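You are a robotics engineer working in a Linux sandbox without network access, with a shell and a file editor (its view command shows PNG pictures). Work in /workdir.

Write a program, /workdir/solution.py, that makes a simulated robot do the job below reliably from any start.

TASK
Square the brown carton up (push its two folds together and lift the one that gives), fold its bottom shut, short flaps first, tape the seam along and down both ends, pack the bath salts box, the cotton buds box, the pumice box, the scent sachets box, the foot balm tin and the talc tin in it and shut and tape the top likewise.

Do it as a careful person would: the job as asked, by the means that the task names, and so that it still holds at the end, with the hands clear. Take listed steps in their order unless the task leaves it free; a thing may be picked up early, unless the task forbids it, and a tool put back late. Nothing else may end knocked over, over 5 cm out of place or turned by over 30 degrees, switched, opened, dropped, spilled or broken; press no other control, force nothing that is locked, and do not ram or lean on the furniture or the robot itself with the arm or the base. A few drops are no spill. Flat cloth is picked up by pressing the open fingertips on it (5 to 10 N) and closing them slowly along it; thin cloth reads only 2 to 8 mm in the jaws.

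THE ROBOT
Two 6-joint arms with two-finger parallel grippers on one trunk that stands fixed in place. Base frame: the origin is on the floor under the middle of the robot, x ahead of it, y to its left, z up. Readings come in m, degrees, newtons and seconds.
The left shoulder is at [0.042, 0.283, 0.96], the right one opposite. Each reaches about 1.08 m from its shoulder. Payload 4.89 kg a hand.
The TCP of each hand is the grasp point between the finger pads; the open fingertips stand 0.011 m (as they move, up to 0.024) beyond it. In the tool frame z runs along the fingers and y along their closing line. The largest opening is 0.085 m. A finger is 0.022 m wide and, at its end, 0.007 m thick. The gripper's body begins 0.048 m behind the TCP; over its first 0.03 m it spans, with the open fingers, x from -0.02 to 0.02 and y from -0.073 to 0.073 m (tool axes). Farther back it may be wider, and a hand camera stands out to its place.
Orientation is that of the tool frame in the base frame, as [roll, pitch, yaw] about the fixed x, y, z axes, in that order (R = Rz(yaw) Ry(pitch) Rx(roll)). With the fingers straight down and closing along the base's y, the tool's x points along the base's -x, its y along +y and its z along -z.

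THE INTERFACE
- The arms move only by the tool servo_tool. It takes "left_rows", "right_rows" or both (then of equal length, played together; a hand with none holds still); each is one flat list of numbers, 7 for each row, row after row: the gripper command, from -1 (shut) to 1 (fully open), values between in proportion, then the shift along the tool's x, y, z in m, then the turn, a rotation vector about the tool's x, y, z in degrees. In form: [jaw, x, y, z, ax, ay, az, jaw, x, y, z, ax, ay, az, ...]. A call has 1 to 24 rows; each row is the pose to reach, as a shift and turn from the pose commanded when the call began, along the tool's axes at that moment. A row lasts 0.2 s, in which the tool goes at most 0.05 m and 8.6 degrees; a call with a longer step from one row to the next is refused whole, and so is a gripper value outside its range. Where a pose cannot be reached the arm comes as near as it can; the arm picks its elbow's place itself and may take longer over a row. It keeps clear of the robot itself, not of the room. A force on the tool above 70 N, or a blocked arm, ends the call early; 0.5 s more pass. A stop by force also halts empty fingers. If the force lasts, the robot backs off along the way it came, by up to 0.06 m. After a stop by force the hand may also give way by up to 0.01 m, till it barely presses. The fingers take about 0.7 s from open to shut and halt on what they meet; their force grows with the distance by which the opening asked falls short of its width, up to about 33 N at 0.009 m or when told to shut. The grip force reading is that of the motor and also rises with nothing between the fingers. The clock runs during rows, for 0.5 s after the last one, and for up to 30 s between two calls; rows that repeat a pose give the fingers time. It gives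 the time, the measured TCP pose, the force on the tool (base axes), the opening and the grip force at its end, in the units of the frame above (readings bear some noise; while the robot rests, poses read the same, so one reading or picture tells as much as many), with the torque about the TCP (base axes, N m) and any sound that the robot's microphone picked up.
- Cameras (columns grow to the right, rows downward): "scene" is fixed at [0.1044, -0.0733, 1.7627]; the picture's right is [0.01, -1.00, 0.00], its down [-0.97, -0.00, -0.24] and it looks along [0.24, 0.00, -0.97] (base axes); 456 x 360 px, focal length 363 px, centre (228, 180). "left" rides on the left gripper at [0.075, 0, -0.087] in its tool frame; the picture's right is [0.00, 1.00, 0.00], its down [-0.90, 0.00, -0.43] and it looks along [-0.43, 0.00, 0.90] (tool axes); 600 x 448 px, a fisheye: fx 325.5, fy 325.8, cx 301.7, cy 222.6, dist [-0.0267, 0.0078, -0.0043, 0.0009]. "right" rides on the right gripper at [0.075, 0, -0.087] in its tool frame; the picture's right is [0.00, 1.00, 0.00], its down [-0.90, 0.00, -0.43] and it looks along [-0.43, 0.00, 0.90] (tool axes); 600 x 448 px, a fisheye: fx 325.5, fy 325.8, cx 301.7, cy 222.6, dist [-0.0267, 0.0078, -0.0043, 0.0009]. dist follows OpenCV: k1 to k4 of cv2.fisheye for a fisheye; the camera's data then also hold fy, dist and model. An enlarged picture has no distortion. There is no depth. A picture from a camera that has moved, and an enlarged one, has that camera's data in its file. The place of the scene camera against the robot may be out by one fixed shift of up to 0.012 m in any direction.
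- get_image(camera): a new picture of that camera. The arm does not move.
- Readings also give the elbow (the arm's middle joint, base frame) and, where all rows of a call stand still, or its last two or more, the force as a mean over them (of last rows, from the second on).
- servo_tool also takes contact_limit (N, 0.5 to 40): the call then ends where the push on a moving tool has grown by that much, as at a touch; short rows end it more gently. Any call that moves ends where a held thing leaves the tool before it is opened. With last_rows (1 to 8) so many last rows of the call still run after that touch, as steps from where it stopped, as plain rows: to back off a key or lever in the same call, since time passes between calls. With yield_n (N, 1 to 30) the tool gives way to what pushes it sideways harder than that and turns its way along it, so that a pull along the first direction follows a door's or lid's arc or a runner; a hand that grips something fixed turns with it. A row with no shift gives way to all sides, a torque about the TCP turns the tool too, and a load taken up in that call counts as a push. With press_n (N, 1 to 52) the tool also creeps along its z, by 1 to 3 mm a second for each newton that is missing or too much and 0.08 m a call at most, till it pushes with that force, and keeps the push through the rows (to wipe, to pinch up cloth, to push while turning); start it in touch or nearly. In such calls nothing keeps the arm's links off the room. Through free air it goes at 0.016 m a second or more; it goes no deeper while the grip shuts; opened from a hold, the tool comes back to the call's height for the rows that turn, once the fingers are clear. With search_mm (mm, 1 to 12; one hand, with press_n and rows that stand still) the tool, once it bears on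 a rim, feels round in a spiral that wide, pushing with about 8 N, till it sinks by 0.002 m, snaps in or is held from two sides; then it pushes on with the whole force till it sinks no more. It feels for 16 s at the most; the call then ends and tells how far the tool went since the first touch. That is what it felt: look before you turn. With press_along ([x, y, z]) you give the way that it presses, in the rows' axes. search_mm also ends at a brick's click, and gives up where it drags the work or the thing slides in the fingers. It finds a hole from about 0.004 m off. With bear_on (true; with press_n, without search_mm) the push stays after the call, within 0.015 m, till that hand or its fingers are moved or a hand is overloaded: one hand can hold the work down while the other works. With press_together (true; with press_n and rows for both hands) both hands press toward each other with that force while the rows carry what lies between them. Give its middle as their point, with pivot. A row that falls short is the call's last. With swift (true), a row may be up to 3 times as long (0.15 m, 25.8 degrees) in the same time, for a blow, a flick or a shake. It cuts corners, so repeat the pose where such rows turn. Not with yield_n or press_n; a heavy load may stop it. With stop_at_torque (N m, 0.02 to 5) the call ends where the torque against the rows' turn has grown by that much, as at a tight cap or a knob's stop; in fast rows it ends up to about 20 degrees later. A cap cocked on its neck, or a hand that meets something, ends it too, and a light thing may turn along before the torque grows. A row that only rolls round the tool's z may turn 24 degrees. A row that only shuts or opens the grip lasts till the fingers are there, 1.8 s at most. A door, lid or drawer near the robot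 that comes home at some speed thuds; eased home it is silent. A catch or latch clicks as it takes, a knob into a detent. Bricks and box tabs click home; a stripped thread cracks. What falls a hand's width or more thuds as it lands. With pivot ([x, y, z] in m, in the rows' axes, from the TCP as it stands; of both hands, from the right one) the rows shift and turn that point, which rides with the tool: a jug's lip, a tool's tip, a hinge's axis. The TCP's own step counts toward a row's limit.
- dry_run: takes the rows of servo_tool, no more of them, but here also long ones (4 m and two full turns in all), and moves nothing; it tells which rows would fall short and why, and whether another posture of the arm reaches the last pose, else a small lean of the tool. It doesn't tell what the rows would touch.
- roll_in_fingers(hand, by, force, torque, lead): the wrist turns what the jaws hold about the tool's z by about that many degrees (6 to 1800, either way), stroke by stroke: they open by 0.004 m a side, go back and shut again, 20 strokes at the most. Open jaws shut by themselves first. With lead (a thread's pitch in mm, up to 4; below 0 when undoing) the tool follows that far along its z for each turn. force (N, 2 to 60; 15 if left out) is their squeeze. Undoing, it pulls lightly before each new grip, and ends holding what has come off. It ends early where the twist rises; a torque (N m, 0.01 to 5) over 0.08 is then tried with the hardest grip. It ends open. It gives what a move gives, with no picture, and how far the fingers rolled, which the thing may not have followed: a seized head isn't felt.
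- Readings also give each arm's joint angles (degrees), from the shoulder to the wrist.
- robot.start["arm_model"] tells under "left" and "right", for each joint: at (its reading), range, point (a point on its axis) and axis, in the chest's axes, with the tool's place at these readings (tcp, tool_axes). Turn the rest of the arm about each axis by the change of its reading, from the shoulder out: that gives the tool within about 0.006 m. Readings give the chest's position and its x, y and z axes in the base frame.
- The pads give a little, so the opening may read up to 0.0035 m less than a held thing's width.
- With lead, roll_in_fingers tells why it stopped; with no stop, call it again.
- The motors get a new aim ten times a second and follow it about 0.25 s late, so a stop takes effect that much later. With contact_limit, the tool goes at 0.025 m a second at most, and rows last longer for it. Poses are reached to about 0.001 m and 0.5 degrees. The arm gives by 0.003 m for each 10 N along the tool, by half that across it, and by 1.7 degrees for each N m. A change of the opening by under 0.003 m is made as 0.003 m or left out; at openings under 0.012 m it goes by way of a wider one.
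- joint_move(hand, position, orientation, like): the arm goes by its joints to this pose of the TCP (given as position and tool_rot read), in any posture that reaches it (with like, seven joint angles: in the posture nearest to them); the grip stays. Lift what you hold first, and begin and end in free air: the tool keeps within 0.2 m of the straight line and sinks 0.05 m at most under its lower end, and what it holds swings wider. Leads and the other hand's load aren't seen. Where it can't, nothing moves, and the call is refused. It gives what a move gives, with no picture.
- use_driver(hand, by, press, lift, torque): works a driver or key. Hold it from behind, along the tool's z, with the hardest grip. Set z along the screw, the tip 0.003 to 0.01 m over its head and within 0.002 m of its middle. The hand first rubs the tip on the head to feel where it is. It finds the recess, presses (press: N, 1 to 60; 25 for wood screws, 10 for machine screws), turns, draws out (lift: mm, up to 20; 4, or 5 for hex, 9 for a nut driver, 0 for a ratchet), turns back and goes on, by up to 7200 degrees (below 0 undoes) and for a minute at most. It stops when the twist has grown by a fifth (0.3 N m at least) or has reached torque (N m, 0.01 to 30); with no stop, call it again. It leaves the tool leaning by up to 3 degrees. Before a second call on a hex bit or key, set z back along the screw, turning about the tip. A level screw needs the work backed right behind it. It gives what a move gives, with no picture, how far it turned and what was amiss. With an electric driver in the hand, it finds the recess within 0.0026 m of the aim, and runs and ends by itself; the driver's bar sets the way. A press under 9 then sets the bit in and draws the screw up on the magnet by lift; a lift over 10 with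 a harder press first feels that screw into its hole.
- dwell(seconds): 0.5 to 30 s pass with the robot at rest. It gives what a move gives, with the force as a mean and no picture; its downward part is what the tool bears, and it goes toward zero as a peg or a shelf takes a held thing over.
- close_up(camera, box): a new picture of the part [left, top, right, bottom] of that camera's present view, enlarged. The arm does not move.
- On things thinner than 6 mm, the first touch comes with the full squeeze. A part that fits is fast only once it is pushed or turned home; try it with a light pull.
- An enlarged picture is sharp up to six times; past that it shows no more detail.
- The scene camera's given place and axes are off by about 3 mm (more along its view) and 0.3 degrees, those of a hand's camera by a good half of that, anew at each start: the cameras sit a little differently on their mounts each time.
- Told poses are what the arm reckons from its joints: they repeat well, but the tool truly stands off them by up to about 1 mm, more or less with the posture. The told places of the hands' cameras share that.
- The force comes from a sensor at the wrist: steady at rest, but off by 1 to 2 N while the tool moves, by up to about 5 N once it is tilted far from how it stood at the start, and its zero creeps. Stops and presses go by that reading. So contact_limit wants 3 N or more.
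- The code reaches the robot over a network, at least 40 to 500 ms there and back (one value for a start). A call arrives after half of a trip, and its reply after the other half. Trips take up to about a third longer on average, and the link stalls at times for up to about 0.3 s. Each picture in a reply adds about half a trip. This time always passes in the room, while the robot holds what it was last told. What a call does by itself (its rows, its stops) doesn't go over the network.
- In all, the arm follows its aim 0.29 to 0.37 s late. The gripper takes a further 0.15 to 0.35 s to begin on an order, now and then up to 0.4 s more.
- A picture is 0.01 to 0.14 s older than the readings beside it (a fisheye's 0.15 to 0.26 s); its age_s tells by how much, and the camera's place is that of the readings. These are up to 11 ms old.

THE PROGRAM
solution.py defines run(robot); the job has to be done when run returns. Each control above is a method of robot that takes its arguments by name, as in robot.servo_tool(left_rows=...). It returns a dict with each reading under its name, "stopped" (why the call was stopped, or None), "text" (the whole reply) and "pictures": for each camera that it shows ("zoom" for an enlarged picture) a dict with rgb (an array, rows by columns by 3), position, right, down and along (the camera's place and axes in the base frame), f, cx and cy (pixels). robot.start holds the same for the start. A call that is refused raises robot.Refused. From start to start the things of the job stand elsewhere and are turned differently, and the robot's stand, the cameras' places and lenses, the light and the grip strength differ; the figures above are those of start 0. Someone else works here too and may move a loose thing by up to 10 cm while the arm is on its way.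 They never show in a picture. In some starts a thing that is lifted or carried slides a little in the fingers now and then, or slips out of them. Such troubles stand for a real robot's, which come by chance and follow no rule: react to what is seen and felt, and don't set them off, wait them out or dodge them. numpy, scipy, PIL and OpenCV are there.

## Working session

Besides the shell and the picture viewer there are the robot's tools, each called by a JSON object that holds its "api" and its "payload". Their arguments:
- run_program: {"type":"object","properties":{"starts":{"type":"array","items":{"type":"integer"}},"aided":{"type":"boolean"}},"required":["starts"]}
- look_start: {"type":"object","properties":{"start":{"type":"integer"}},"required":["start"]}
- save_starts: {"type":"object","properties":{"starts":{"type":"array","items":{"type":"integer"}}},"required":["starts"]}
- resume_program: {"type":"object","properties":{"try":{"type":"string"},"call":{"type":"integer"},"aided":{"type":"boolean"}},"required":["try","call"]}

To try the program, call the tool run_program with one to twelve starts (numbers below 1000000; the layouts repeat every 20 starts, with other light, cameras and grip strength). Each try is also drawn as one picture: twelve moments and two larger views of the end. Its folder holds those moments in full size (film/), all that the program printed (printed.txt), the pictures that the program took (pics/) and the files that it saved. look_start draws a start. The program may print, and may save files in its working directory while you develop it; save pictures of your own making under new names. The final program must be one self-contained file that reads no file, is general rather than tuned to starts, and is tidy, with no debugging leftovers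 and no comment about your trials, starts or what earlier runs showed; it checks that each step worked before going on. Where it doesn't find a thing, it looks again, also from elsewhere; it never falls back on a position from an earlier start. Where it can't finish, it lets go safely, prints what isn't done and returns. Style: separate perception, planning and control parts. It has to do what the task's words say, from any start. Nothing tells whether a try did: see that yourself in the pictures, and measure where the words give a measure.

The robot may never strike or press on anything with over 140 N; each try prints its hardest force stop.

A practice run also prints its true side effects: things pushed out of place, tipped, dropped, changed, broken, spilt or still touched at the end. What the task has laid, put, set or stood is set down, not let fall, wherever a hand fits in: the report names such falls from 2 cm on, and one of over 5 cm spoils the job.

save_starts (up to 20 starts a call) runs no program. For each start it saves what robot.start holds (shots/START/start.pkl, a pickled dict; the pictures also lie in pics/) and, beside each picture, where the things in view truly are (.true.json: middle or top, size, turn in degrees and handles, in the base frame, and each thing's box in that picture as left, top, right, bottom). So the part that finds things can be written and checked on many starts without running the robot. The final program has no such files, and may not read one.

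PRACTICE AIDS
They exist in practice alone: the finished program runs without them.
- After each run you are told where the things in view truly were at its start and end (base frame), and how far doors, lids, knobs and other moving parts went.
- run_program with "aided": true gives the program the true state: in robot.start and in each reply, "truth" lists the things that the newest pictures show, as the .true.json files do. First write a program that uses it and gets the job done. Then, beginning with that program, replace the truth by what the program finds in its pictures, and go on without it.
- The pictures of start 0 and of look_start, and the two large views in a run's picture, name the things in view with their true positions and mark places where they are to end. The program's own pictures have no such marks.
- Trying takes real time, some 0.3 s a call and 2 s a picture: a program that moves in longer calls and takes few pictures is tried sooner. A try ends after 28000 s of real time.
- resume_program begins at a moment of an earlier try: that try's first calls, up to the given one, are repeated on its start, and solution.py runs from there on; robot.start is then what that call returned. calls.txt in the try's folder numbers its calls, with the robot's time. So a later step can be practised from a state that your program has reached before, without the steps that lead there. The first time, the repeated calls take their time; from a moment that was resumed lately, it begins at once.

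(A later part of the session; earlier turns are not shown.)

{"api": "run_program", "payload": {"starts": [9,10,12,13,14,15,17,18,19,27,23,41], "aided": true}}

```text
start 9: the program ran to its end; ended at 1027 s after 455 calls; force stops 0; side effects: none; picture: runs/048_start9/film.png
truly, at the start (base frame, m): brown carton middle [0.445, 0.31, 0.75], turned -90.0 degrees; bath salts box middle [0.593, -0.14, 0.766], turned -94.0 degrees; brown carton inside top [0.4, 0.31, 0.826], turned -90.0 degrees; cotton buds box middle [0.553, 0.015, 0.764], turned 14.0 degrees; pumice box middle [0.503, -0.125, 0.762], turned 130.0 degrees; scent sachets box middle [0.457, 0.002, 0.763], turned -81.0 degrees; foot balm tin middle [0.368, -0.151, 0.763], turned 144.0 degrees; talc tin middle [0.296, -0.069, 0.767], turned -173.0 degrees; red tape gun middle [0.457, 0.572, 0.777], turned -2.0 degrees; brown carton right top flap middle [0.53, 0.125, 0.752], turned to -0.0 degrees (shut 90.0, open 0.0); carton leaflet middle [0.763, 0.105, 0.873], turned -97.0 degrees; brown carton right wall middle [0.445, 0.125, 0.752], turned to 2.0 degrees (shut 90.0, open 0.0); brown carton back top flap middle [0.534, 0.16, 0.759], turned to 0.0 degrees (shut 90.0, open 0.0); brown carton left top flap middle [0.53, 0.345, 0.756], turned to 0.0 degrees (shut 90.0, open 0.0); brown carton back wall middle [0.445, 0.16, 0.759], turned to 178.0 degrees (shut 90.0, open 0.0); brown carton left wall middle [0.445, 0.345, 0.756], turned to 2.0 degrees (shut 90.0, open 0.0)
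truly, at the end (base frame, m): brown carton middle [0.551, 0.087, 0.8], turned -120.0 degrees; pumice box middle [0.521, 0.188, 0.805], turned -121.0 degrees; talc tin middle [0.482, 0.125, 0.8], turned 68.0 degrees
truly, parts that move: brown carton right top flap turns from 90 (shut) to 0 (open) degrees: -0 at the start, -0 to 108.1 on the way, 87.2 at the end; brown carton right wall turns from 90 (shut) to 0 (open) degrees: 2 at the start, 2 to 127 on the way, 89.5 at the end; brown carton back top flap turns from 90 (shut) to 0 (open) degrees: 0 at the start, -0.1 to 90.3 on the way, 48.6 at the end; brown carton left top flap turns from 90 (shut) to 0 (open) degrees: 0 at the start, 0 to 107.7 on the way, 87.1 at the end; brown carton back wall turns from 90 (shut) to 0 (open) degrees: 178 at the start, 53.1 to 178 on the way, 90.5 at the end; brown carton left wall turns from 90 (shut) to 0 (open) degrees: 2 at the start, 2 to 127 on the way, 89.5 at the end; brown carton front top flap turns from 90 (shut) to 0 (open) degrees: 0 at the start, -3.4 to 90.3 on the way, 48 at the end; brown carton left bottom flap turns from 90 (shut) to 0 (open) degrees: 0 at the start, 0 to 135.5 on the way, 89.7 at the end
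Stopped: the arms have no room. Not done: tape the top; put the tape gun back.
Not packed: nothing.

start 10: the program ran to its end; ended at 1118 s after 446 calls; force stops 0; side effects: none; picture: runs/048_start10/film.png
truly, at the start (base frame, m): bath salts box middle [0.473, -0.216, 0.766], turned -43.0 degrees; brown carton inside top [0.674, 0.177, 0.826], turned -135.0 degrees; cotton buds box middle [0.556, -0.163, 0.764], turned -135.0 degrees; pumice box middle [0.406, -0.171, 0.762], turned -135.0 degrees; scent sachets box middle [0.489, -0.104, 0.763], turned -135.0 degrees; foot balm tin middle [0.348, -0.113, 0.763], turned -65.0 degrees; talc tin middle [0.367, -0.025, 0.767], turned -127.0 degrees; carton leaflet middle [0.794, -0.25, 0.873], turned -132.0 degrees; brown carton right top flap middle [0.633, -0.045, 0.752], turned to -0.0 degrees (shut 90.0, open 0.0); brown carton left bottom flap middle [0.67, 0.231, 0.756], turned to 0.0 degrees (shut 90.0, open 0.0); brown carton back top flap middle [0.661, -0.023, 0.759], turned to 0.0 degrees (shut 90.0, open 0.0); brown carton right wall middle [0.573, 0.015, 0.752], turned to 2.0 degrees (shut 90.0, open 0.0); brown carton front bottom flap middle [0.643, 0.209, 0.75], turned to 0.0 degrees (shut 90.0, open 0.0); brown carton back wall middle [0.598, 0.04, 0.759], turned to 178.0 degrees (shut 90.0, open 0.0); brown carton left wall middle [0.73, 0.17, 0.756], turned to 2.0 degrees (shut 90.0, open 0.0); brown carton right bottom flap middle [0.514, 0.076, 0.752], turned to -0.0 degrees (shut 90.0, open 0.0)
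truly, at the end (base frame, m): brown carton middle [0.785, 0.102, 0.8], turned -129.0 degrees
truly, parts that move: brown carton right top flap turns from 90 (shut) to 0 (open) degrees: -0 at the start, -0 to 107.8 on the way, 90 at the end; brown carton left bottom flap turns from 90 (shut) to 0 (open) degrees: 0 at the start, 0 to 139.5 on the way, 89.7 at the end; brown carton back top flap turns from 90 (shut) to 0 (open) degrees: 0 at the start, 0 to 90.3 on the way, 90.2 at the end; brown carton right wall turns from 90 (shut) to 0 (open) degrees: 2 at the start, 2 to 89.8 on the way, 87.9 at the end; brown carton front bottom flap turns from 90 (shut) to 0 (open) degrees: 0 at the start, 0 to 90.3 on the way, 90 at the end; brown carton back wall turns from 90 (shut) to 0 (open) degrees: 178 at the start, 52.7 to 178 on the way, 92.1 at the end; brown carton left wall turns from 90 (shut) to 0 (open) degrees: 2 at the start, 2 to 127.3 on the way, 87.9 at the end; brown carton right bottom flap turns from 90 (shut) to 0 (open) degrees: -0 at the start, -0 to 140.7 on the way, 89.7 at the end

start 12: the program ran to its end; ended at 1052 s after 457 calls; force stops 0; side effects: none; picture: runs/048_start12/film.png
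truly, at the start (base frame, m): brown carton middle [0.395, 0.26, 0.75], turned -90.0 degrees; bath salts box middle [0.492, -0.158, 0.766], turned 6.0 degrees; brown carton inside top [0.35, 0.26, 0.826], turned -90.0 degrees; cotton buds box middle [0.542, -0.045, 0.764], turned 117.0 degrees; pumice box middle [0.41, -0.175, 0.762], turned -90.0 degrees; scent sachets box middle [0.431, -0.065, 0.763], turned -176.0 degrees; foot balm tin middle [0.26, -0.204, 0.763], turned -101.0 degrees; talc tin middle [0.266, -0.063, 0.767], turned 35.0 degrees; carton leaflet middle [0.736, 0.058, 0.873], turned -88.0 degrees; brown carton right top flap middle [0.48, 0.075, 0.752], turned to -0.0 degrees (shut 90.0, open 0.0); brown carton back top flap middle [0.484, 0.11, 0.759], turned to 0.0 degrees (shut 90.0, open 0.0); brown carton left top flap middle [0.48, 0.295, 0.756], turned to 0.0 degrees (shut 90.0, open 0.0); brown carton right wall middle [0.395, 0.075, 0.752], turned to 2.0 degrees (shut 90.0, open 0.0); brown carton front top flap middle [0.484, 0.26, 0.75], turned to 0.0 degrees (shut 90.0, open 0.0); brown carton back wall middle [0.395, 0.11, 0.759], turned to 178.0 degrees (shut 90.0, open 0.0); red tape gun middle [0.407, 0.522, 0.777], turned -2.0 degrees
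truly, at the end (base frame, m): brown carton middle [0.502, 0.078, 0.8], turned -119.0 degrees
truly, parts that move: brown carton right top flap turns from 90 (shut) to 0 (open) degrees: -0 at the start, -0 to 107.5 on the way, 89.9 at the end; brown carton back top flap turns from 90 (shut) to 0 (open) degrees: 0 at the start, -1 to 90.3 on the way, 90.2 at the end; brown carton left top flap turns from 90 (shut) to 0 (open) degrees: 0 at the start, 0 to 109.2 on the way, 89.9 at the end; brown carton right wall turns from 90 (shut) to 0 (open) degrees: 2 at the start, 2 to 127 on the way, 90.3 at the end; brown carton front top flap turns from 90 (shut) to 0 (open) degrees: 0 at the start, 0 to 90.3 on the way, 90.2 at the end; brown carton back wall turns from 90 (shut) to 0 (open) degrees: 178 at the start, 53 to 178 on the way, 89.7 at the end; brown carton left wall turns from 90 (shut) to 0 (open) degrees: 2 at the start, 2 to 127 on the way, 90.3 at the end; brown carton left bottom flap turns from 90 (shut) to 0 (open) degrees: 0 at the start, 0 to 139.5 on the way, 89.7 at the end

start 13: the program ran to its end; ended at 1156 s after 448 calls; force stops 0; side effects: none; picture: runs/048_start13/film.png
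truly, at the start (base frame, m): brown carton middle [0.38, 0.204, 0.75], turned -90.0 degrees; bath salts box middle [0.477, -0.196, 0.766], turned 2.0 degrees; brown carton inside top [0.335, 0.203, 0.826], turned -90.0 degrees; cotton buds box middle [0.446, -0.107, 0.764], turned -89.0 degrees; pumice box middle [0.374, -0.2, 0.762], turned -170.0 degrees; scent sachets box middle [0.316, -0.116, 0.763], turned -53.0 degrees; foot balm tin middle [0.352, -0.272, 0.763], turned 174.0 degrees; talc tin middle [0.233, -0.154, 0.767], turned -117.0 degrees; carton leaflet middle [0.727, 0.012, 0.873], turned -85.0 degrees; brown carton right top flap middle [0.465, 0.019, 0.752], turned to -0.0 degrees (shut 90.0, open 0.0); brown carton left top flap middle [0.464, 0.239, 0.756], turned to 0.0 degrees (shut 90.0, open 0.0); brown carton front top flap middle [0.468, 0.204, 0.75], turned to 0.0 degrees (shut 90.0, open 0.0); brown carton back top flap middle [0.469, 0.054, 0.759], turned to 0.0 degrees (shut 90.0, open 0.0); brown carton right wall middle [0.38, 0.018, 0.752], turned to 2.0 degrees (shut 90.0, open 0.0); red tape gun middle [0.39, 0.465, 0.777], turned -2.0 degrees; brown carton back wall middle [0.38, 0.054, 0.759], turned to 178.0 degrees (shut 90.0, open 0.0)
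truly, at the end (base frame, m): brown carton middle [0.49, 0.021, 0.8], turned -119.0 degrees
truly, parts that move: brown carton right top flap turns from 90 (shut) to 0 (open) degrees: -0 at the start, -0 to 108.7 on the way, 89.9 at the end; brown carton left top flap turns from 90 (shut) to 0 (open) degrees: 0 at the start, 0 to 108.9 on the way, 89.9 at the end; brown carton front top flap turns from 90 (shut) to 0 (open) degrees: 0 at the start, -4.3 to 90.3 on the way, 90.3 at the end; brown carton back top flap turns from 90 (shut) to 0 (open) degrees: 0 at the start, -0.6 to 90.3 on the way, 90.2 at the end; brown carton right wall turns from 90 (shut) to 0 (open) degrees: 2 at the start, 2 to 126.9 on the way, 89.8 at the end; brown carton back wall turns from 90 (shut) to 0 (open) degrees: 178 at the start, 53.1 to 178 on the way, 90.2 at the end; brown carton left wall turns from 90 (shut) to 0 (open) degrees: 2 at the start, 2 to 126.9 on the way, 89.8 at the end; brown carton right bottom flap turns from 90 (shut) to 0 (open) degrees: -0 at the start, -0 to 142 on the way, 89.7 at the end

start 14: the program ran to its end; ended at 978 s after 419 calls; force stops 0; side effects: none; picture: runs/048_start14/film.png
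truly, at the start (base frame, m): bath salts box middle [0.484, -0.237, 0.766], turned -135.0 degrees; brown carton inside top [0.679, 0.183, 0.826], turned -135.0 degrees; cotton buds box middle [0.586, -0.158, 0.764], turned 136.0 degrees; pumice box middle [0.38, -0.137, 0.762], turned -161.0 degrees; scent sachets box middle [0.498, -0.125, 0.763], turned -33.0 degrees; foot balm tin middle [0.299, -0.06, 0.763], turned -42.0 degrees; talc tin middle [0.41, 0.014, 0.767], turned 100.0 degrees; brown carton left bottom flap middle [0.675, 0.237, 0.756], turned to 0.0 degrees (shut 90.0, open 0.0); brown carton front bottom flap middle [0.648, 0.215, 0.75], turned to 0.0 degrees (shut 90.0, open 0.0); carton leaflet middle [0.775, -0.267, 0.873], turned -137.0 degrees; brown carton left wall middle [0.736, 0.177, 0.756], turned to 2.0 degrees (shut 90.0, open 0.0); brown carton back top flap middle [0.667, -0.017, 0.759], turned to 0.0 degrees (shut 90.0, open 0.0); packing board middle [0.672, 0.099, 0.744], turned -135.0 degrees; brown carton back bottom flap middle [0.542, 0.109, 0.759], turned to 0.0 degrees (shut 90.0, open 0.0); red tape gun middle [0.904, 0.329, 0.777], turned -47.0 degrees; brown carton left top flap middle [0.796, 0.117, 0.756], turned to 0.0 degrees (shut 90.0, open 0.0)
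truly, at the end (base frame, m): brown carton middle [0.739, 0.053, 0.8], turned -127.0 degrees
truly, parts that move: brown carton left bottom flap turns from 90 (shut) to 0 (open) degrees: 0 at the start, 0 to 136 on the way, 89.7 at the end; brown carton front bottom flap turns from 90 (shut) to 0 (open) degrees: 0 at the start, 0 to 90.3 on the way, 90 at the end; brown carton left wall turns from 90 (shut) to 0 (open) degrees: 2 at the start, 2 to 127.7 on the way, 88.7 at the end; brown carton back top flap turns from 90 (shut) to 0 (open) degrees: 0 at the start, 0 to 90.3 on the way, 90.2 at the end; brown carton back bottom flap turns from 90 (shut) to 0 (open) degrees: 0 at the start, 0 to 90.3 on the way, 90 at the end; brown carton left top flap turns from 90 (shut) to 0 (open) degrees: 0 at the start, 0 to 108.1 on the way, 89.9 at the end; brown carton back wall turns from 90 (shut) to 0 (open) degrees: 178 at the start, 52.3 to 178 on the way, 91.3 at the end; brown carton front top flap turns from 90 (shut) to 0 (open) degrees: 0 at the start, -0.6 to 90.3 on the way, 90.3 at the end

start 15: the program ran to its end; ended at 510 s after 198 calls; force stops 0; side effects: none; picture: runs/048_start15/film.png
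truly, at the start (base frame, m): bath salts box middle [0.316, -0.203, 0.766], turned 95.0 degrees; brown carton inside top [0.4, 0.11, 0.826], turned -90.0 degrees; cotton buds box middle [0.594, -0.311, 0.764], turned 116.0 degrees; pumice box middle [0.434, -0.359, 0.762], turned -159.0 degrees; scent sachets box middle [0.46, -0.217, 0.763], turned -90.0 degrees; foot balm tin middle [0.3, -0.351, 0.763], turned 150.0 degrees; talc tin middle [0.393, -0.258, 0.767], turned 65.0 degrees; brown carton left top flap middle [0.53, 0.145, 0.756], turned to 0.0 degrees (shut 90.0, open 0.0); brown carton front top flap middle [0.534, 0.11, 0.75], turned to 0.0 degrees (shut 90.0, open 0.0); brown carton left wall middle [0.445, 0.145, 0.756], turned to 2.0 degrees (shut 90.0, open 0.0); packing board middle [0.455, 0.045, 0.744], turned -90.0 degrees; brown carton back top flap middle [0.534, -0.04, 0.759], turned to 0.0 degrees (shut 90.0, open 0.0); brown carton left bottom flap middle [0.36, 0.145, 0.756], turned to 0.0 degrees (shut 90.0, open 0.0); brown carton front bottom flap middle [0.356, 0.11, 0.75], turned to 0.0 degrees (shut 90.0, open 0.0); brown carton back wall middle [0.445, -0.04, 0.759], turned to 178.0 degrees (shut 90.0, open 0.0); brown carton right top flap middle [0.53, -0.075, 0.752], turned to -0.0 degrees (shut 90.0, open 0.0)
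truly, at the end (base frame, m): brown carton middle [0.361, 0.126, 0.874], turned -120.0 degrees; bath salts box middle [0.316, -0.203, 0.766], turned 95.0 degrees; brown carton inside top [0.428, 0.088, 0.919], turned -120.0 degrees; cotton buds box middle [0.594, -0.311, 0.764], turned 116.0 degrees; pumice box middle [0.434, -0.359, 0.762], turned -158.0 degrees; scent sachets box middle [0.46, -0.217, 0.763], turned -90.0 degrees; foot balm tin middle [0.3, -0.351, 0.763], turned 150.0 degrees; talc tin middle [0.393, -0.258, 0.767], turned 65.0 degrees
truly, parts that move: brown carton left top flap turns from 90 (shut) to 0 (open) degrees: 0 at the start, 0 to 0.9 on the way, 0.9 at the end; brown carton front top flap turns from 90 (shut) to 0 (open) degrees: 0 at the start, 0 to 1.5 on the way, 0.4 at the end; brown carton left wall turns from 90 (shut) to 0 (open) degrees: 2 at the start, 2 to 126.8 on the way, 88.4 at the end; brown carton back top flap turns from 90 (shut) to 0 (open) degrees: 0 at the start, -1.2 to 1.6 on the way, 1.6 at the end; brown carton left bottom flap turns from 90 (shut) to 0 (open) degrees: 0 at the start, 0 to 138.8 on the way, 90 at the end; brown carton front bottom flap turns from 90 (shut) to 0 (open) degrees: 0 at the start, 0 to 90.3 on the way, 90.2 at the end; brown carton back wall turns from 90 (shut) to 0 (open) degrees: 178 at the start, 53.2 to 178 on the way, 91.6 at the end; brown carton right top flap turns from 90 (shut) to 0 (open) degrees: -0 at the start, -0 to -0 on the way, 0 at the end
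Stopped: the arms have no room. Not done: put the tape gun back; turn the carton upright; pack the goods; fold the top's short flaps; fold the top's long flaps; tape the top.
Not packed: bath salts box, cotton buds box, pumice box, scent sachets box, foot balm tin, talc tin.

start 17: the program ran to its end; ended at 1100 s after 473 calls; force stops 0; side effects: none; picture: runs/048_start17/film.png
truly, at the start (base frame, m): bath salts box middle [0.566, -0.267, 0.766], turned 124.0 degrees; brown carton inside top [0.387, 0.152, 0.826], turned -90.0 degrees; cotton buds box middle [0.545, -0.172, 0.764], turned -90.0 degrees; pumice box middle [0.385, -0.298, 0.762], turned -94.0 degrees; scent sachets box middle [0.442, -0.152, 0.763], turned -113.0 degrees; foot balm tin middle [0.368, -0.16, 0.763], turned 90.0 degrees; talc tin middle [0.292, -0.188, 0.767], turned 49.0 degrees; brown carton left top flap middle [0.517, 0.187, 0.756], turned to 0.0 degrees (shut 90.0, open 0.0); brown carton front top flap middle [0.521, 0.152, 0.75], turned to 0.0 degrees (shut 90.0, open 0.0); brown carton left wall middle [0.432, 0.187, 0.756], turned to 2.0 degrees (shut 90.0, open 0.0); packing board middle [0.442, 0.087, 0.744], turned -90.0 degrees; carton leaflet middle [0.775, -0.09, 0.873], turned -88.0 degrees; brown carton back top flap middle [0.52, 0.002, 0.759], turned to 0.0 degrees (shut 90.0, open 0.0); red tape gun middle [0.445, 0.414, 0.777], turned -2.0 degrees; brown carton left bottom flap middle [0.347, 0.187, 0.756], turned to 0.0 degrees (shut 90.0, open 0.0); brown carton right top flap middle [0.516, -0.033, 0.752], turned to -0.0 degrees (shut 90.0, open 0.0)
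truly, at the end (base frame, m): brown carton middle [0.511, 0.051, 0.8], turned -121.0 degrees
truly, parts that move: brown carton left top flap turns from 90 (shut) to 0 (open) degrees: 0 at the start, 0 to 110 on the way, 89.9 at the end; brown carton front top flap turns from 90 (shut) to 0 (open) degrees: 0 at the start, -0.4 to 90.3 on the way, 90.3 at the end; brown carton left wall turns from 90 (shut) to 0 (open) degrees: 2 at the start, 2 to 127.4 on the way, 87.9 at the end; brown carton back top flap turns from 90 (shut) to 0 (open) degrees: 0 at the start, -0.5 to 90.3 on the way, 90.2 at the end; brown carton left bottom flap turns from 90 (shut) to 0 (open) degrees: 0 at the start, 0 to 137.6 on the way, 89.7 at the end; brown carton right top flap turns from 90 (shut) to 0 (open) degrees: -0 at the start, -0 to 107.8 on the way, 89.9 at the end; brown carton right wall turns from 90 (shut) to 0 (open) degrees: 2 at the start, 2 to 127.4 on the way, 87.9 at the end; brown carton right bottom flap turns from 90 (shut) to 0 (open) degrees: -0 at the start, -0 to 142.1 on the way, 89.7 at the end

start 18: the program ran to its end; ended at 847 s after 316 calls; force stops 0; side effects: none; picture: runs/048_start18/film.png
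truly, at the start (base frame, m): bath salts box middle [0.568, -0.317, 0.766], turned 114.0 degrees; brown carton inside top [0.39, 0.106, 0.826], turned -90.0 degrees; cotton buds box middle [0.571, -0.223, 0.764], turned 168.0 degrees; pumice box middle [0.418, -0.344, 0.762], turned 86.0 degrees; scent sachets box middle [0.447, -0.222, 0.763], turned -90.0 degrees; foot balm tin middle [0.378, -0.263, 0.763], turned -21.0 degrees; talc tin middle [0.284, -0.227, 0.767], turned 139.0 degrees; brown carton left top flap middle [0.519, 0.14, 0.756], turned to 0.0 degrees (shut 90.0, open 0.0); brown carton front top flap middle [0.523, 0.105, 0.75], turned to 0.0 degrees (shut 90.0, open 0.0); red tape gun middle [0.447, 0.367, 0.777], turned -2.0 degrees; brown carton left wall middle [0.434, 0.141, 0.756], turned to 2.0 degrees (shut 90.0, open 0.0); packing board middle [0.444, 0.04, 0.744], turned -90.0 degrees; carton leaflet middle [0.767, -0.093, 0.873], turned -85.0 degrees; brown carton back top flap middle [0.522, -0.045, 0.759], turned to 0.0 degrees (shut 90.0, open 0.0); brown carton left bottom flap middle [0.349, 0.141, 0.756], turned to 0.0 degrees (shut 90.0, open 0.0); brown carton right top flap middle [0.518, -0.08, 0.752], turned to -0.0 degrees (shut 90.0, open 0.0)
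truly, at the end (base frame, m): brown carton middle [0.492, 0.055, 0.8], turned -111.0 degrees; bath salts box middle [0.446, 0.141, 0.773], turned -111.0 degrees; brown carton inside top [0.42, 0.082, 0.756], turned -111.0 degrees; pumice box middle [0.445, 0.139, 0.805], turned -111.0 degrees; scent sachets box middle [0.394, 0.012, 0.802], turned -111.0 degrees; foot balm tin middle [0.42, 0.075, 0.767], turned 64.0 degrees; talc tin middle [0.284, -0.227, 0.767], turned 139.0 degrees
truly, parts that move: brown carton left top flap turns from 90 (shut) to 0 (open) degrees: 0 at the start, 0 to 0 on the way, 0 at the end; brown carton front top flap turns from 90 (shut) to 0 (open) degrees: 0 at the start, 0 to 1.6 on the way, 0.1 at the end; brown carton left wall turns from 90 (shut) to 0 (open) degrees: 2 at the start, 2 to 127.6 on the way, 88.4 at the end; brown carton back top flap turns from 90 (shut) to 0 (open) degrees: 0 at the start, -1.8 to 1 on the way, 1 at the end; brown carton left bottom flap turns from 90 (shut) to 0 (open) degrees: 0 at the start, 0 to 137.2 on the way, 89.8 at the end; brown carton right top flap turns from 90 (shut) to 0 (open) degrees: -0 at the start, -0 to -0 on the way, -0 at the end; brown carton right wall turns from 90 (shut) to 0 (open) degrees: 2 at the start, 2 to 127.6 on the way, 88.4 at the end; brown carton back wall turns from 90 (shut) to 0 (open) degrees: 178 at the start, 52.4 to 178 on the way, 91.6 at the end
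Stopped: stopped in row 19 (left hand): the arm was blocked (arm near the other arm); the commanded pose is now the measured one. Not done: pack the goods; fold the top's short flaps; fold the top's long flaps; tape the top; put the tape gun back.
Not packed: talc tin.

start 19: the program ran to its end; ended at 706 s after 298 calls; force stops 0; side effects: none; picture: runs/048_start19/film.png
truly, at the start (base frame, m): brown carton middle [0.395, 0.16, 0.75], turned -90.0 degrees; bath salts box middle [0.51, -0.275, 0.766], turned -90.0 degrees; brown carton inside top [0.35, 0.16, 0.826], turned -90.0 degrees; cotton buds box middle [0.51, -0.163, 0.764], turned -90.0 degrees; pumice box middle [0.41, -0.275, 0.762], turned -90.0 degrees; scent sachets box middle [0.41, -0.167, 0.763], turned -90.0 degrees; foot balm tin middle [0.248, -0.246, 0.763], turned -33.0 degrees; talc tin middle [0.316, -0.146, 0.767], turned 169.0 degrees; brown carton left top flap middle [0.48, 0.195, 0.756], turned to 0.0 degrees (shut 90.0, open 0.0); brown carton front top flap middle [0.484, 0.16, 0.75], turned to 0.0 degrees (shut 90.0, open 0.0); carton leaflet middle [0.708, -0.06, 0.873], turned -87.0 degrees; brown carton left wall middle [0.395, 0.195, 0.756], turned to 2.0 degrees (shut 90.0, open 0.0); brown carton back top flap middle [0.484, 0.01, 0.759], turned to 0.0 degrees (shut 90.0, open 0.0); packing board middle [0.405, 0.095, 0.744], turned -90.0 degrees; brown carton right top flap middle [0.48, -0.025, 0.752], turned to -0.0 degrees (shut 90.0, open 0.0); brown carton back wall middle [0.395, 0.01, 0.759], turned to 178.0 degrees (shut 90.0, open 0.0)
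truly, at the end (base frame, m): brown carton middle [0.506, 0.108, 0.8], turned -111.0 degrees; bath salts box middle [0.461, 0.197, 0.773], turned 70.0 degrees; pumice box middle [0.461, 0.197, 0.805], turned 70.0 degrees; scent sachets box middle [0.412, 0.064, 0.802], turned -110.0 degrees; foot balm tin middle [0.248, -0.246, 0.763], turned -33.0 degrees; talc tin middle [0.316, -0.146, 0.767], turned 169.0 degrees
truly, parts that move: brown carton left top flap turns from 90 (shut) to 0 (open) degrees: 0 at the start, 0 to 0 on the way, 0 at the end; brown carton front top flap turns from 90 (shut) to 0 (open) degrees: 0 at the start, -0.7 to 1.6 on the way, -0.6 at the end; brown carton left wall turns from 90 (shut) to 0 (open) degrees: 2 at the start, 2 to 127.1 on the way, 87.5 at the end; brown carton back top flap turns from 90 (shut) to 0 (open) degrees: 0 at the start, -1.5 to 1.8 on the way, 1.3 at the end; brown carton right top flap turns from 90 (shut) to 0 (open) degrees: -0 at the start, -0 to -0 on the way, 0 at the end; brown carton back wall turns from 90 (shut) to 0 (open) degrees: 178 at the start, 52.9 to 178 on the way, 92.5 at the end; brown carton right wall turns from 90 (shut) to 0 (open) degrees: 2 at the start, 2 to 127.1 on the way, 87.5 at the end; brown carton right bottom flap turns from 90 (shut) to 0 (open) degrees: -0 at the start, -0 to 140.3 on the way, 89.9 at the end
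Stopped: the arms do not follow their route. Not done: pack the goods; fold the top's short flaps; fold the top's long flaps; tape the top; put the tape gun back.
Not packed: foot balm tin, talc tin.

start 27: the program ran to its end; ended at 1218 s after 478 calls; force stops 0; side effects: none; picture: runs/048_start27/film.png
truly, at the start (base frame, m): bath salts box middle [0.609, -0.262, 0.766], turned -36.0 degrees; brown carton inside top [0.821, 0.183, 0.826], turned -135.0 degrees; cotton buds box middle [0.721, -0.166, 0.764], turned -162.0 degrees; pumice box middle [0.555, -0.166, 0.762], turned -135.0 degrees; scent sachets box middle [0.62, -0.104, 0.763], turned 43.0 degrees; foot balm tin middle [0.452, -0.105, 0.763], turned -150.0 degrees; talc tin middle [0.514, -0.025, 0.767], turned -125.0 degrees; brown carton front bottom flap middle [0.789, 0.215, 0.75], turned to 0.0 degrees (shut 90.0, open 0.0); brown carton left bottom flap middle [0.817, 0.237, 0.756], turned to 0.0 degrees (shut 90.0, open 0.0); brown carton back bottom flap middle [0.683, 0.109, 0.759], turned to 0.0 degrees (shut 90.0, open 0.0); brown carton right bottom flap middle [0.661, 0.081, 0.752], turned to -0.0 degrees (shut 90.0, open 0.0); brown carton left wall middle [0.877, 0.177, 0.756], turned to 2.0 degrees (shut 90.0, open 0.0); packing board middle [0.813, 0.099, 0.744], turned -135.0 degrees; brown carton back wall middle [0.746, 0.046, 0.759], turned to 178.0 degrees (shut 90.0, open 0.0); brown carton right wall middle [0.721, 0.021, 0.752], turned to 2.0 degrees (shut 90.0, open 0.0); brown carton right top flap middle [0.781, -0.039, 0.752], turned to -0.0 degrees (shut 90.0, open 0.0)
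truly, at the end (base frame, m): brown carton middle [0.766, -0.016, 0.8], turned -136.0 degrees
truly, parts that move: brown carton front bottom flap turns from 90 (shut) to 0 (open) degrees: 0 at the start, 0 to 90.3 on the way, 90 at the end; brown carton left bottom flap turns from 90 (shut) to 0 (open) degrees: 0 at the start, 0 to 138.1 on the way, 89.7 at the end; brown carton back bottom flap turns from 90 (shut) to 0 (open) degrees: 0 at the start, 0 to 90.3 on the way, 90 at the end; brown carton right bottom flap turns from 90 (shut) to 0 (open) degrees: -0 at the start, -0 to 140.4 on the way, 89.7 at the end; brown carton left wall turns from 90 (shut) to 0 (open) degrees: 2 at the start, 2 to 126.8 on the way, 88.2 at the end; brown carton back wall turns from 90 (shut) to 0 (open) degrees: 178 at the start, 53.2 to 178 on the way, 91.8 at the end; brown carton right wall turns from 90 (shut) to 0 (open) degrees: 2 at the start, 2 to 89.6 on the way, 88.2 at the end; brown carton right top flap turns from 90 (shut) to 0 (open) degrees: -0 at the start, -1.5 to 108 on the way, 90 at the end

start 23: the program ran to its end; ended at 1047 s after 455 calls; force stops 0; side effects: none; picture: runs/048_start23/film.png
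truly, at the start (base frame, m): brown carton middle [0.434, 0.177, 0.75], turned 78.0 degrees; bath salts box middle [0.449, -0.197, 0.766], turned 78.0 degrees; brown carton inside top [0.478, 0.168, 0.826], turned 78.0 degrees; cotton buds box middle [0.56, -0.063, 0.764], turned -90.0 degrees; pumice box middle [0.364, -0.115, 0.762], turned 131.0 degrees; scent sachets box middle [0.447, -0.004, 0.763], turned 41.0 degrees; foot balm tin middle [0.356, -0.213, 0.763], turned 165.0 degrees; talc tin middle [0.34, -0.031, 0.767], turned -25.0 degrees; brown carton back bottom flap middle [0.552, 0.305, 0.759], turned to 0.0 degrees (shut 90.0, open 0.0); carton leaflet middle [0.751, -0.001, 0.873], turned -88.0 degrees; brown carton back wall middle [0.465, 0.324, 0.759], turned to 178.0 degrees (shut 90.0, open 0.0); red tape gun middle [0.457, 0.522, 0.777], turned -2.0 degrees; brown carton front bottom flap middle [0.521, 0.158, 0.75], turned to 0.0 degrees (shut 90.0, open 0.0); brown carton back top flap middle [0.379, 0.342, 0.759], turned to 0.0 degrees (shut 90.0, open 0.0); packing board middle [0.455, 0.195, 0.744], turned -90.0 degrees; brown carton left bottom flap middle [0.51, 0.125, 0.756], turned to 0.0 degrees (shut 90.0, open 0.0)
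truly, at the end (base frame, m): brown carton middle [0.383, 0.155, 0.8], turned 58.0 degrees
truly, parts that move: brown carton back bottom flap turns from 90 (shut) to 0 (open) degrees: 0 at the start, 0 to 90.3 on the way, 90 at the end; brown carton back wall turns from 90 (shut) to 0 (open) degrees: 178 at the start, 53.3 to 178 on the way, 92.5 at the end; brown carton front bottom flap turns from 90 (shut) to 0 (open) degrees: 0 at the start, 0 to 90.3 on the way, 90 at the end; brown carton back top flap turns from 90 (shut) to 0 (open) degrees: 0 at the start, 0 to 90.3 on the way, 90.2 at the end; brown carton left bottom flap turns from 90 (shut) to 0 (open) degrees: 0 at the start, 0 to 138.2 on the way, 89.7 at the end; brown carton right wall turns from 90 (shut) to 0 (open) degrees: 2 at the start, 2 to 90.2 on the way, 87.5 at the end; brown carton right top flap turns from 90 (shut) to 0 (open) degrees: -0 at the start, -0 to 108.8 on the way, 89.9 at the end; brown carton left top flap turns from 90 (shut) to 0 (open) degrees: 0 at the start, 0 to 107.9 on the way, 89.9 at the end

start 41: the program ran to its end; ended at 1143 s after 444 calls; force stops 0; side effects: none; picture: runs/048_start41/film.png
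truly, at the start (base frame, m): bath salts box middle [0.575, -0.178, 0.766], turned 7.0 degrees; brown carton inside top [0.402, 0.269, 0.826], turned -102.0 degrees; cotton buds box middle [0.588, -0.09, 0.764], turned -13.0 degrees; pumice box middle [0.469, -0.166, 0.762], turned -143.0 degrees; scent sachets box middle [0.416, -0.062, 0.763], turned -156.0 degrees; foot balm tin middle [0.3, -0.179, 0.763], turned -42.0 degrees; talc tin middle [0.314, -0.077, 0.767], turned -19.0 degrees; brown carton left top flap middle [0.536, 0.278, 0.756], turned to 0.0 degrees (shut 90.0, open 0.0); brown carton left wall middle [0.453, 0.295, 0.756], turned to 2.0 degrees (shut 90.0, open 0.0); brown carton front top flap middle [0.533, 0.242, 0.75], turned to 0.0 degrees (shut 90.0, open 0.0); red tape gun middle [0.457, 0.522, 0.777], turned -2.0 degrees; brown carton left bottom flap middle [0.37, 0.312, 0.756], turned to 0.0 degrees (shut 90.0, open 0.0); packing board middle [0.455, 0.195, 0.744], turned -90.0 degrees; brown carton front bottom flap middle [0.359, 0.278, 0.75], turned to 0.0 degrees (shut 90.0, open 0.0); brown carton back top flap middle [0.503, 0.095, 0.759], turned to 0.0 degrees (shut 90.0, open 0.0); brown carton back wall middle [0.416, 0.113, 0.759], turned to 178.0 degrees (shut 90.0, open 0.0)
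truly, at the end (base frame, m): brown carton middle [0.554, 0.122, 0.8], turned -121.0 degrees
truly, parts that move: brown carton left top flap turns from 90 (shut) to 0 (open) degrees: 0 at the start, 0 to 108.8 on the way, 89.9 at the end; brown carton left wall turns from 90 (shut) to 0 (open) degrees: 2 at the start, 2 to 127.4 on the way, 87.5 at the end; brown carton front top flap turns from 90 (shut) to 0 (open) degrees: 0 at the start, -3.8 to 90.3 on the way, 90.2 at the end; brown carton left bottom flap turns from 90 (shut) to 0 (open) degrees: 0 at the start, 0 to 136.3 on the way, 89.7 at the end; brown carton front bottom flap turns from 90 (shut) to 0 (open) degrees: 0 at the start, 0 to 90.3 on the way, 90 at the end; brown carton back top flap turns from 90 (shut) to 0 (open) degrees: 0 at the start, -0.5 to 90.3 on the way, 90.2 at the end; brown carton back wall turns from 90 (shut) to 0 (open) degrees: 178 at the start, 52.6 to 178 on the way, 92.5 at the end; brown carton right top flap turns from 90 (shut) to 0 (open) degrees: -0 at the start, -0 to 107.7 on the way, 89.9 at the end
```

```bash
cd /workdir && cat lg.sh && for k in 9 15 18 19 10 12 13 14 17 27 23 41; do echo "== $k"; grep -i "setback\|SETBACK\|trouble" runs/048_start$k/log.txt | cut -c1-220 | head -12; done; tail -30 runs/048_start9/log.txt | cut -c1-200
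```

```text
#!/bin/bash
# lg.sh RUN(or last) [grep -v pattern]
d=$( [ "$1" = last ] && ls -d runs/* | tail -1 || ls -d runs/$1* ); 
sed -e 's/the commanded pose.*//; s/ (0\.[0-9]s)//; s/tape\/lay_strip\///; s/the force on the tool changed by as much as was asked/TOUCH/; s/  */ /g; s/\[ /[/g' $d/log.txt | grep -v "route ok\|${2:-@@@}" | cut -c1-${3:-190}
== 9
245 581 SETBACK <run_path>.Setback: stopped in row 15 (right hand): the held thing left the tool; the commanded pose is now the measured one ['pack_one', 'approach', 'travel', 'follow', 'follow', 'play', 'play']
407 936 SETBACK <run_path>.Setback: stopped in row 5 (left hand): the held thing left the tool; the commanded pose is now the measured one ['tape', 'lay_strip', 'approach', 'travel', 'follow', 'follow', 'play', 'play']
439 996 SETBACK <run_path>.Setback: the arms have no room ['tape', 'take_gun', 'pick_option']
447 1007 SETBACK <run_path>.Setback: the arms have no room ['tape', 'take_gun', 'pick_option']
454 1021 SETBACK <run_path>.Setback: the arms have no room ['tape', 'take_gun', 'pick_option']
== 15
154 415 SETBACK <run_path>.Setback: stopped in row 19 (left hand): the held thing left the tool; the commanded pose is now the measured one ['tape', 'empty_hands', '<lambda>', 'put_gun_down', 'approach', 'travel', 'follo
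176 457 SETBACK <run_path>.Setback: the arms have no room ['restore_gun', 'take_gun', 'pick_option']
183 473 SETBACK <run_path>.Setback: the arms have no room ['restore_gun', 'take_gun', 'pick_option']
190 489 SETBACK <run_path>.Setback: the arms have no room ['restore_gun', 'take_gun', 'pick_option']
197 504 SETBACK <run_path>.Setback: the arms have no room ['restore_gun', 'take_gun', 'pick_option']
== 18
297 798 SETBACK <run_path>.Setback: stopped in row 1 (left hand): the arm was blocked (arm near the other arm); the commanded pose is now the measured one ['pack_one', 'take_good', 'approach', 'travel', 'follow', 'follow
305 814 SETBACK <run_path>.Setback: the arms do not follow their route ['pack_one', 'take_good', 'approach', 'travel']
310 827 SETBACK <run_path>.Setback: stopped in row 1 (left hand): the arm was blocked (arm near the other arm); the commanded pose is now the measured one ['pack_one', 'take_good', 'approach', 'travel', 'follow', 'follow
314 838 SETBACK <run_path>.Setback: stopped in row 19 (left hand): the arm was blocked (arm near the other arm); the commanded pose is now the measured one ['pack_one', 'take_good', 'approach', 'travel', 'follow', 'follo
== 19
266 648 SETBACK <run_path>.Setback: stopped in row 11 (left hand): the arm was blocked (arm near the other arm); the commanded pose is now the measured one ['pack_one', 'take_good', 'approach', 'travel', 'follow', 'follo
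276 665 SETBACK <run_path>.Setback: the arms do not follow their route ['pack_one', 'take_good', 'approach', 'travel']
286 681 SETBACK <run_path>.Setback: the arms do not follow their route ['pack_one', 'take_good', 'approach', 'travel']
296 698 SETBACK <run_path>.Setback: the arms do not follow their route ['pack_one', 'take_good', 'approach', 'travel']
== 10
270 688 SETBACK <run_path>.Setback: stopped in row 8 (left hand): the held thing left the tool; the commanded pose is now the measured one ['pack_one', 'approach', 'travel', 'follow', 'follow', 'play', 'play']
== 12
241 562 SETBACK <run_path>.Setback: the pumice box is not in the fingers ['pack_one', 'take_good']
== 13
== 14
211 501 SETBACK <run_path>.Setback: the cotton buds box is not in the fingers ['pack_one', 'take_good']
== 17
195 488 SETBACK <run_path>.Setback: stopped in row 5 (right hand): the held thing left the tool; the commanded pose is now the measured one ['pack_one', 'approach', 'travel', 'follow', 'follow', 'play', 'play']
267 649 SETBACK <run_path>.Setback: stopped in row 9 (right hand): the held thing left the tool; the commanded pose is now the measured one ['pack_one', 'approach', 'travel', 'follow', 'follow', 'play', 'play']
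== 27
== 23
77 192 SETBACK <run_path>.Setback: the short flaps stand up again ['fold_short_flaps']
== 41
408 938 empty_hands/let_go/grip l z933 e0.3 F[ 1.   0.1 -0.3] T[-0.9  0.7 -1. ] o85.0 g0
411 942 find_carton sup 0.85 merit 4.18 [451.9 129.4] yaw -120.2 skew 0.0 roll 0 [85 48] [90 90] moved [-0.4  1. ] |  c[452. 128. 800.] dir 60.0 c[452. 128. 800.] dir -29.6 ktf=49 kw=90 fBf=90 ftf=48 
411 942 search sup 0.91 merit 1.95 up 1.00 tape gun [518.5 368. ] -0.5 err [0.5 1. ] 0.5 (1.1s)
415 952 search sup 0.90 merit 2.54 up 1.00 tape gun [518.8 365.6] -0.8 err [ 0.8 -1.4] 0.2 (1.4s)
415 952 REVIEW moved by [ 33.7 -83.1] tape gun [518.8 365.6] -0.8 err [ 0.8 -1.4] 0.2
419 958 near sup 0.92 tape gun [518.9 365.4] -1.1 err [ 0.9 -1.6] -0.1
419 958 search sup 0.92 merit 2.60 up 1.00 tape gun [518.9 365.4] -1.1 err [ 0.9 -1.6] -0.1 (1.4s)
423 964 near sup 0.92 tape gun [518.7 365.3] -1.1 err [ 0.7 -1.7] -0.1
423 964 search sup 0.94 merit 2.60 up 1.00 tape gun [518.7 365.3] -1.1 err [ 0.7 -1.7] -0.1 (1.3s)
423 964 plan_carry 15 [483.8 126.1] -120 roll 0 [[0, 28, 1, 1], [0, 38, 1, 1]] (1.2s)
427 982 tape/make_way/carry/come_beside l z814 e0.6 F[ 1.3 -1.3 -0.6] T[ 1.1  1.9 -1. ] o55.1 g0 r z810 e0.6 F[-0.4  1.1  0.4] T[-1.3 -0.3 -1.2] o55.1 g0
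430 982 find_carton sup 0.84 merit 2.76 [453.4 134.1] yaw -120.2 skew 0.0 roll 0 [85 48] [90 90] moved [1.4 4.8] |  c[452. 128. 800.] dir 60.0 c[452. 128. 800.] dir -29.6 kBf=90 ktf=49 kw=90 fBf=90 ft
431 985 tape/make_way/carry l z814 e2.2 F[ 6.1  5.6 -3.5] T[1.8 1.2 1.3] o55.4 g1 r z810 e2.4 F[-6.  -6.8  1.2] T[-1.5  0.4 -0.1] o55.4 g1
432 986 tape/make_way/carry l z814 e3.1 F[ 8.4  9.6 -3.4] T[2.3 1.5 0.9] o55.4 g1 r z810 e3.5 F[-7.4 -9.   1.2] T[-1.6  0.2 -0.4] o55.4 g2
433 988 tape/make_way/carry l z820 e2.6 F[ 8.1  9.  -3.7] T[2.  1.4 1. ] o55.4 g1 r z815 e4.7 F[-7.3 -8.8 -2.1] T[-2.5 -0.2 -0.4] o55.4 g2
434 989 tape/make_way/carry l z814 e3.4 F[ 8.2  8.8 -3.1] T[2.7 1.4 1.3] o55.4 g1 r z810 e3.6 F[-6.8 -7.5  2.2] T[-2.   0.2  0.2] o55.4 g2
435 991 tape/make_way/carry l z814 e1.0 F[ 1.3 -1.5 -1. ] T[ 1.   1.9 -1. ] o55.1 g0 r z810 e1.0 F[0.  1.  0.2] T[-1.   0.2 -1.1] o55.1 g0
436 992 tape/make_way/carry l z864 e1.2 F[ 1.1 -0.9 -1.3] T[ 0.2  2.1 -0.7] o55.1 g0 r z860 e1.1 F[-0.1  1.1 -0.1] T[-1.2  0.  -1.2] o55.1 g0
439 996 find_carton sup 0.81 merit 3.58 [484.6 125.4] yaw -120.2 skew 0.0 roll 0 [85 48] [90 90] moved [ 0.8 -0.7] |  c[484.5 125.5 800. ] dir 59.7 c[484.5 125.5 800. ] dir -30.1 kBf=90 ktf=49 kw=90 f
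439 996 find_carton sup 0.82 merit 3.72 [484.6 125.3] yaw -120.2 skew 0.0 roll 0 [85 48] [90 90] moved [32.7 -4.1] |  c[484.5 125.5 800. ] dir 59.7 c[484.5 125.5 800. ] dir -30.1 kBf=90 ktf=49 kw=90 f
439 996 SETBACK <run_path>.Setback: the arms have no room ['tape', 'take_gun', 'pick_option']
442 998 find_carton sup 0.81 merit 3.62 [484.7 125.4] yaw -120.1 skew 0.0 roll 0 [85 48] [90 90] moved [ 0. -0.] |  c[484.5 125.5 800. ] dir 59.7 c[484.5 125.5 800. ] dir -30.1 ktf=49 kw=90 ftf=48 lBf
447 1007 near sup 0.94 tape gun [519.4 366.2] -0.7 err [ 1.4 -0.8] 0.3
447 1007 search sup 0.93 merit 2.55 up 1.00 tape gun [519.4 366.2] -0.7 err [ 1.4 -0.8] 0.3 (1.3s)
447 1007 SETBACK <run_path>.Setback: the arms have no room ['tape', 'take_gun', 'pick_option']
450 1014 find_carton sup 0.84 merit 3.66 [485.8 125.3] yaw -120.4 skew 0.0 roll 0 [85 48] [90 90] moved [ 1.1 -0. ] |  c[484.5 125.5 800. ] dir 59.7 c[484.5 125.5 800. ] dir -30.1 ktf=49 kw=90 fBf=90 
454 1021 near sup 0.89 tape gun [519.  366.4] -0.3 err [ 1.  -0.6] 0.7
454 1021 search sup 0.89 merit 2.80 up 1.00 tape gun [519.  366.4] -0.3 err [ 1.  -0.6] 0.7 (1.2s)
454 1021 SETBACK <run_path>.Setback: the arms have no room ['tape', 'take_gun', 'pick_option']
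454 1021 === STEP 17
```

```bash
cd /workdir && cat dev/wrap.py
```

```text
# ---- development wrapper
import pickle, base64, sys, time, traceback, json
np.set_printoptions(precision=1, suppress=True, linewidth=200)
_log = open("log.txt", "w")
_job = None
def log(*a):
    _log.write("%d %.0f " % (Spy.calls, Spy.time) + " ".join(str(x) for x in a) + "\n"); _log.flush()
def mm(v): return np.round(np.asarray(v) * 1e3, 1)
class Spy:
    calls, time, truth, last = 0, 0, {}, None
    def __init__(s, robot): s.robot, s.start, s.Refused = robot, robot.start, robot.Refused
    def __getattr__(s, name):
        def call(**kw):
            r = getattr(s.robot, name)(**kw); Spy.calls += 1; Spy.time = r.get("time_s", Spy.time); Spy.last = r
            for t in r.get("truth") or []: Spy.truth[t["name"]] = dict(t, call=Spy.calls)
            for l in r["text"].split("\n"):
                if not l.startswith(("left_", "right_", "time_s", "chest", "left joints", "right joints", "stops so far", "taken", "hardest press", "heard: rip")) or "snap" in l: log("  MSG", l[:230])
            return r
        return call
def caller():
    return "/".join(f.name for f in traceback.extract_stack()[:-2] if f.name not in ("_run_module_as_main", "_run_code", "run", "attempt", "<lambda>", "<module>", "_attempt", "_w", "<genexpr>"))[-45:]
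_play = Rig.play
def play(self, rows, step=ROW_SHIFT, rest=0, touch=None):
    try: return _play(self, rows, step, rest, touch)
    finally:
        c = caller()
        if "follow" not in c:
            log(c, *["%s z%.0f e%.1f F%s T%s o%.1f g%.0f" % (h[0], self.tool(h)[2, 3] * 1e3, apart(self.tool(h), self.aim[h].tool)[0] * 1e3, self.force(h), np.round(np.array(self.reading[h + "_wrist_torque"]) * 10, 1), self.opening(h) * 1e3, self.reading[h + "_grasp_force"]) for h in HANDS if any(h in r for r in rows)])
Rig.play = play
_bear = Rig.bear
def bear(self, h, force):
    _bear(self, h, force); log(caller(), "bear z%.0f F%s T%s" % (self.tool(h)[2, 3] * 1e3, self.force(h), np.round(np.array(self.reading[h + "_wrist_torque"]) * 10, 1)))
Rig.bear = bear
_follow = Rig.follow
def follow(self, path, openings):
    ok = _follow(self, path, openings)
    cross = [h for i, h in enumerate(HANDS) if path[:, i, 4].min() * path[:, i, 4].max() < 0]
    if not ok: log("  joints", np.array([self.joints(h) for h in HANDS]).ravel())
    if cross or not ok: log("  route", "ok" if ok else "OFF", "crossing", cross, np.array([self.joints(h) for h in HANDS]).ravel() - path[-1].ravel())
    return ok
Rig.follow = follow
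_view = Rig.picture
def view(self, camera):
    v = _view(self, camera); sc = _job.scene; board = sc.board
    pickle.dump(dict(picture=Spy.last["pictures"][camera], balls=np.concatenate([self.arm(h).balls[0] for h in HANDS]), board=board, truth=Spy.last.get("truth"), who=caller(),
                     carton=tuple(sc.carton) if sc.carton else None, frames=dict(sc.frames), packed=list(_job.packed)), open("v%04d.pkl" % Spy.calls, "wb"))
    return v
Rig.picture = view
def true_carton():
    T = {k: v for k, v in Spy.truth.items() if v["call"] >= Spy.calls - 1}; g = lambda n: np.array(T["brown carton" + n]["centre"]) if "brown carton" + n in T else None
    s = ""
    for a, b in ((" left wall", " right wall"), ("", " back wall")):
        if g(a) is not None and g(b) is not None: d = g(a) - g(b); s += " c%s dir %.1f" % (mm((g(a) + g(b)) / 2), np.degrees(np.arctan2(d[1], d[0])))
    return s + " " + " ".join("%s=%.0f" % ("".join({"back": "k", "bottom": "B"}.get(w, w[0]) for w in k.split()[2:]), v["now"]) for k, v in sorted(T.items()) if "now" in v and k.startswith("brown"))
def described(name, frame):
    t = Spy.truth.get("red tape gun" if name == GUN else name)
    s = "%s %s %.1f" % (name, mm(frame[:2, 3]), yaw_of(frame))
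    return s + (" err %s %.1f" % (mm(frame[:2, 3] - t["centre"][:2]), (yaw_of(frame) - t["yaw"] + 90) % 180 - 90) if t else "")
def spy_on(name, say):
    inner = globals()[name]
    def _w(*a, **k):
        t0 = time.process_time(); r = inner(*a, **k); s = say(r, *a)
        if s: log(name, s, "(%.1fs)" % (time.process_time() - t0))
        return r
    globals()[name] = _w
spy_on("find_carton", lambda r, v, c, *a: "sup %.2f merit %.2f %s yaw %.1f skew %.1f roll %d %s %s moved %s | %s" % (r.support, r.merit, mm(r.thing[:2]), r.thing.yaw, r.thing.skew, c.roll, np.int32(c.top), np.int32(c.bottom), mm(np.subtract(r.thing[:2], c[:2])), true_carton()))
spy_on("search", lambda r, v, b, n, *a: "sup %.2f merit %.2f up %.2f %s" % (r.support, r.merit, r.thing[2, 2], described(n, r.thing)))
spy_on("plan_carry", lambda r, *a: "None" if not r[1] else "%.0f %s %.0f roll %d %s" % (r[0] * 1e3, mm(r[1][:2]), r[1].yaw, r[1].roll, np.int32(list(r[2].values())).tolist()))
spy_on("plan_packing", lambda r, n, *a: "take_good" in caller() and "%s %s room %.0f lean %.0f" % (n, list(r[0].bends), r[2] * 1e3, np.degrees(np.arcsin(-r[0].style.tool[0, 2]))))
_slide = Gauge.slide
def slide(self, view):
    r = _slide(self, view); t = Spy.truth.get("red tape gun"); s = ""
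    if t and t["call"] >= Spy.calls - 1:
        c, h = apply(np.linalg.inv(_job.rig.tool("left") @ _job.gun_grip), [t["centre"], t["handles"][0]]); s = "true du %.1f dw %.1f" % (c[0] * 1e3, 1e3 * (c[2] + (c[2] - h[2]) * 1.5))
    a, b = apply(r, [GUN_GRIP, GUN_ROLLER]) - [GUN_GRIP, GUN_ROLLER]
    log("gauge du %.1f dw %.1f %s" % (a[0] * 1e3, b[2] * 1e3, s))
    return r
Gauge.slide = slide
spy_on("tape_seen", lambda r, *a: str(np.round(r, 2).tolist()))
_near = Scene.near
def near(self, name, views):
    r = _near(self, name, views)
    if "review" not in caller(): log("near sup %.2f" % r.support, described(name, r.thing))
    return r
Scene.near = near
_review = Scene.review
def review(self, views):
    old = dict(self.frames); _review(self, views)
    for n, f in self.frames.items():
        if f is not old[n]: log("REVIEW moved by", mm(f[:2, 3] - old[n][:2, 3]), described(n, f))
Scene.review = review
_clear = Job.get_clear
def get_clear(self):
    log("SETBACK", traceback.format_exc().splitlines()[-1], [f.name for f in traceback.extract_tb(sys.exc_info()[2])][1:])
    if HALT: raise SystemExit
    _clear(self)
Job.get_clear = get_clear
_attempt = Job.attempt
def attempt(self, step, n=[-1]):
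    n[0] += 1; sc = self.scene
    _, FIRST, STATE = min(STATES, key=lambda s: abs(s[0] - self.rig.robot.start["time_s"]))
    if n[0] < FIRST: return None
    if n[0] == FIRST and STATE:
        sc.board, sc.frames, c, _, g, self.packed, Spy.calls = pickle.loads(base64.b64decode(STATE))
        sc.camera_error = g[1] * np.ones(3) * (np.ndim(g[1]) > 0)
        sc.carton = Carton(*c) if c else None; sc.places = dict(sc.frames)
        self.gun_grip = g[0]; self.gun_home = g[2] if len(g) > 2 else None
        if len(g) > 3: sc.places = g[3]
        if sc.carton: sc.locate_carton()
    if self.gun_grip is not None: pickle.dump((sc.board, sc.frames, tuple(sc.carton) if sc.carton else None, None, (self.gun_grip, sc.camera_error, self.gun_home, sc.places), self.packed, Spy.calls), open("state%d.pkl" % n[0], "wb"))
    log("=== STEP", n[0])
    if n[0] > LAST: raise SystemExit
    return _attempt(self, step)
Job.attempt = attempt
def run(robot):
    global _job
    _job = Job(Spy(robot))
    try: _job.run()
    except SystemExit: log("halted")
    except Exception: log(traceback.format_exc()); raise
```

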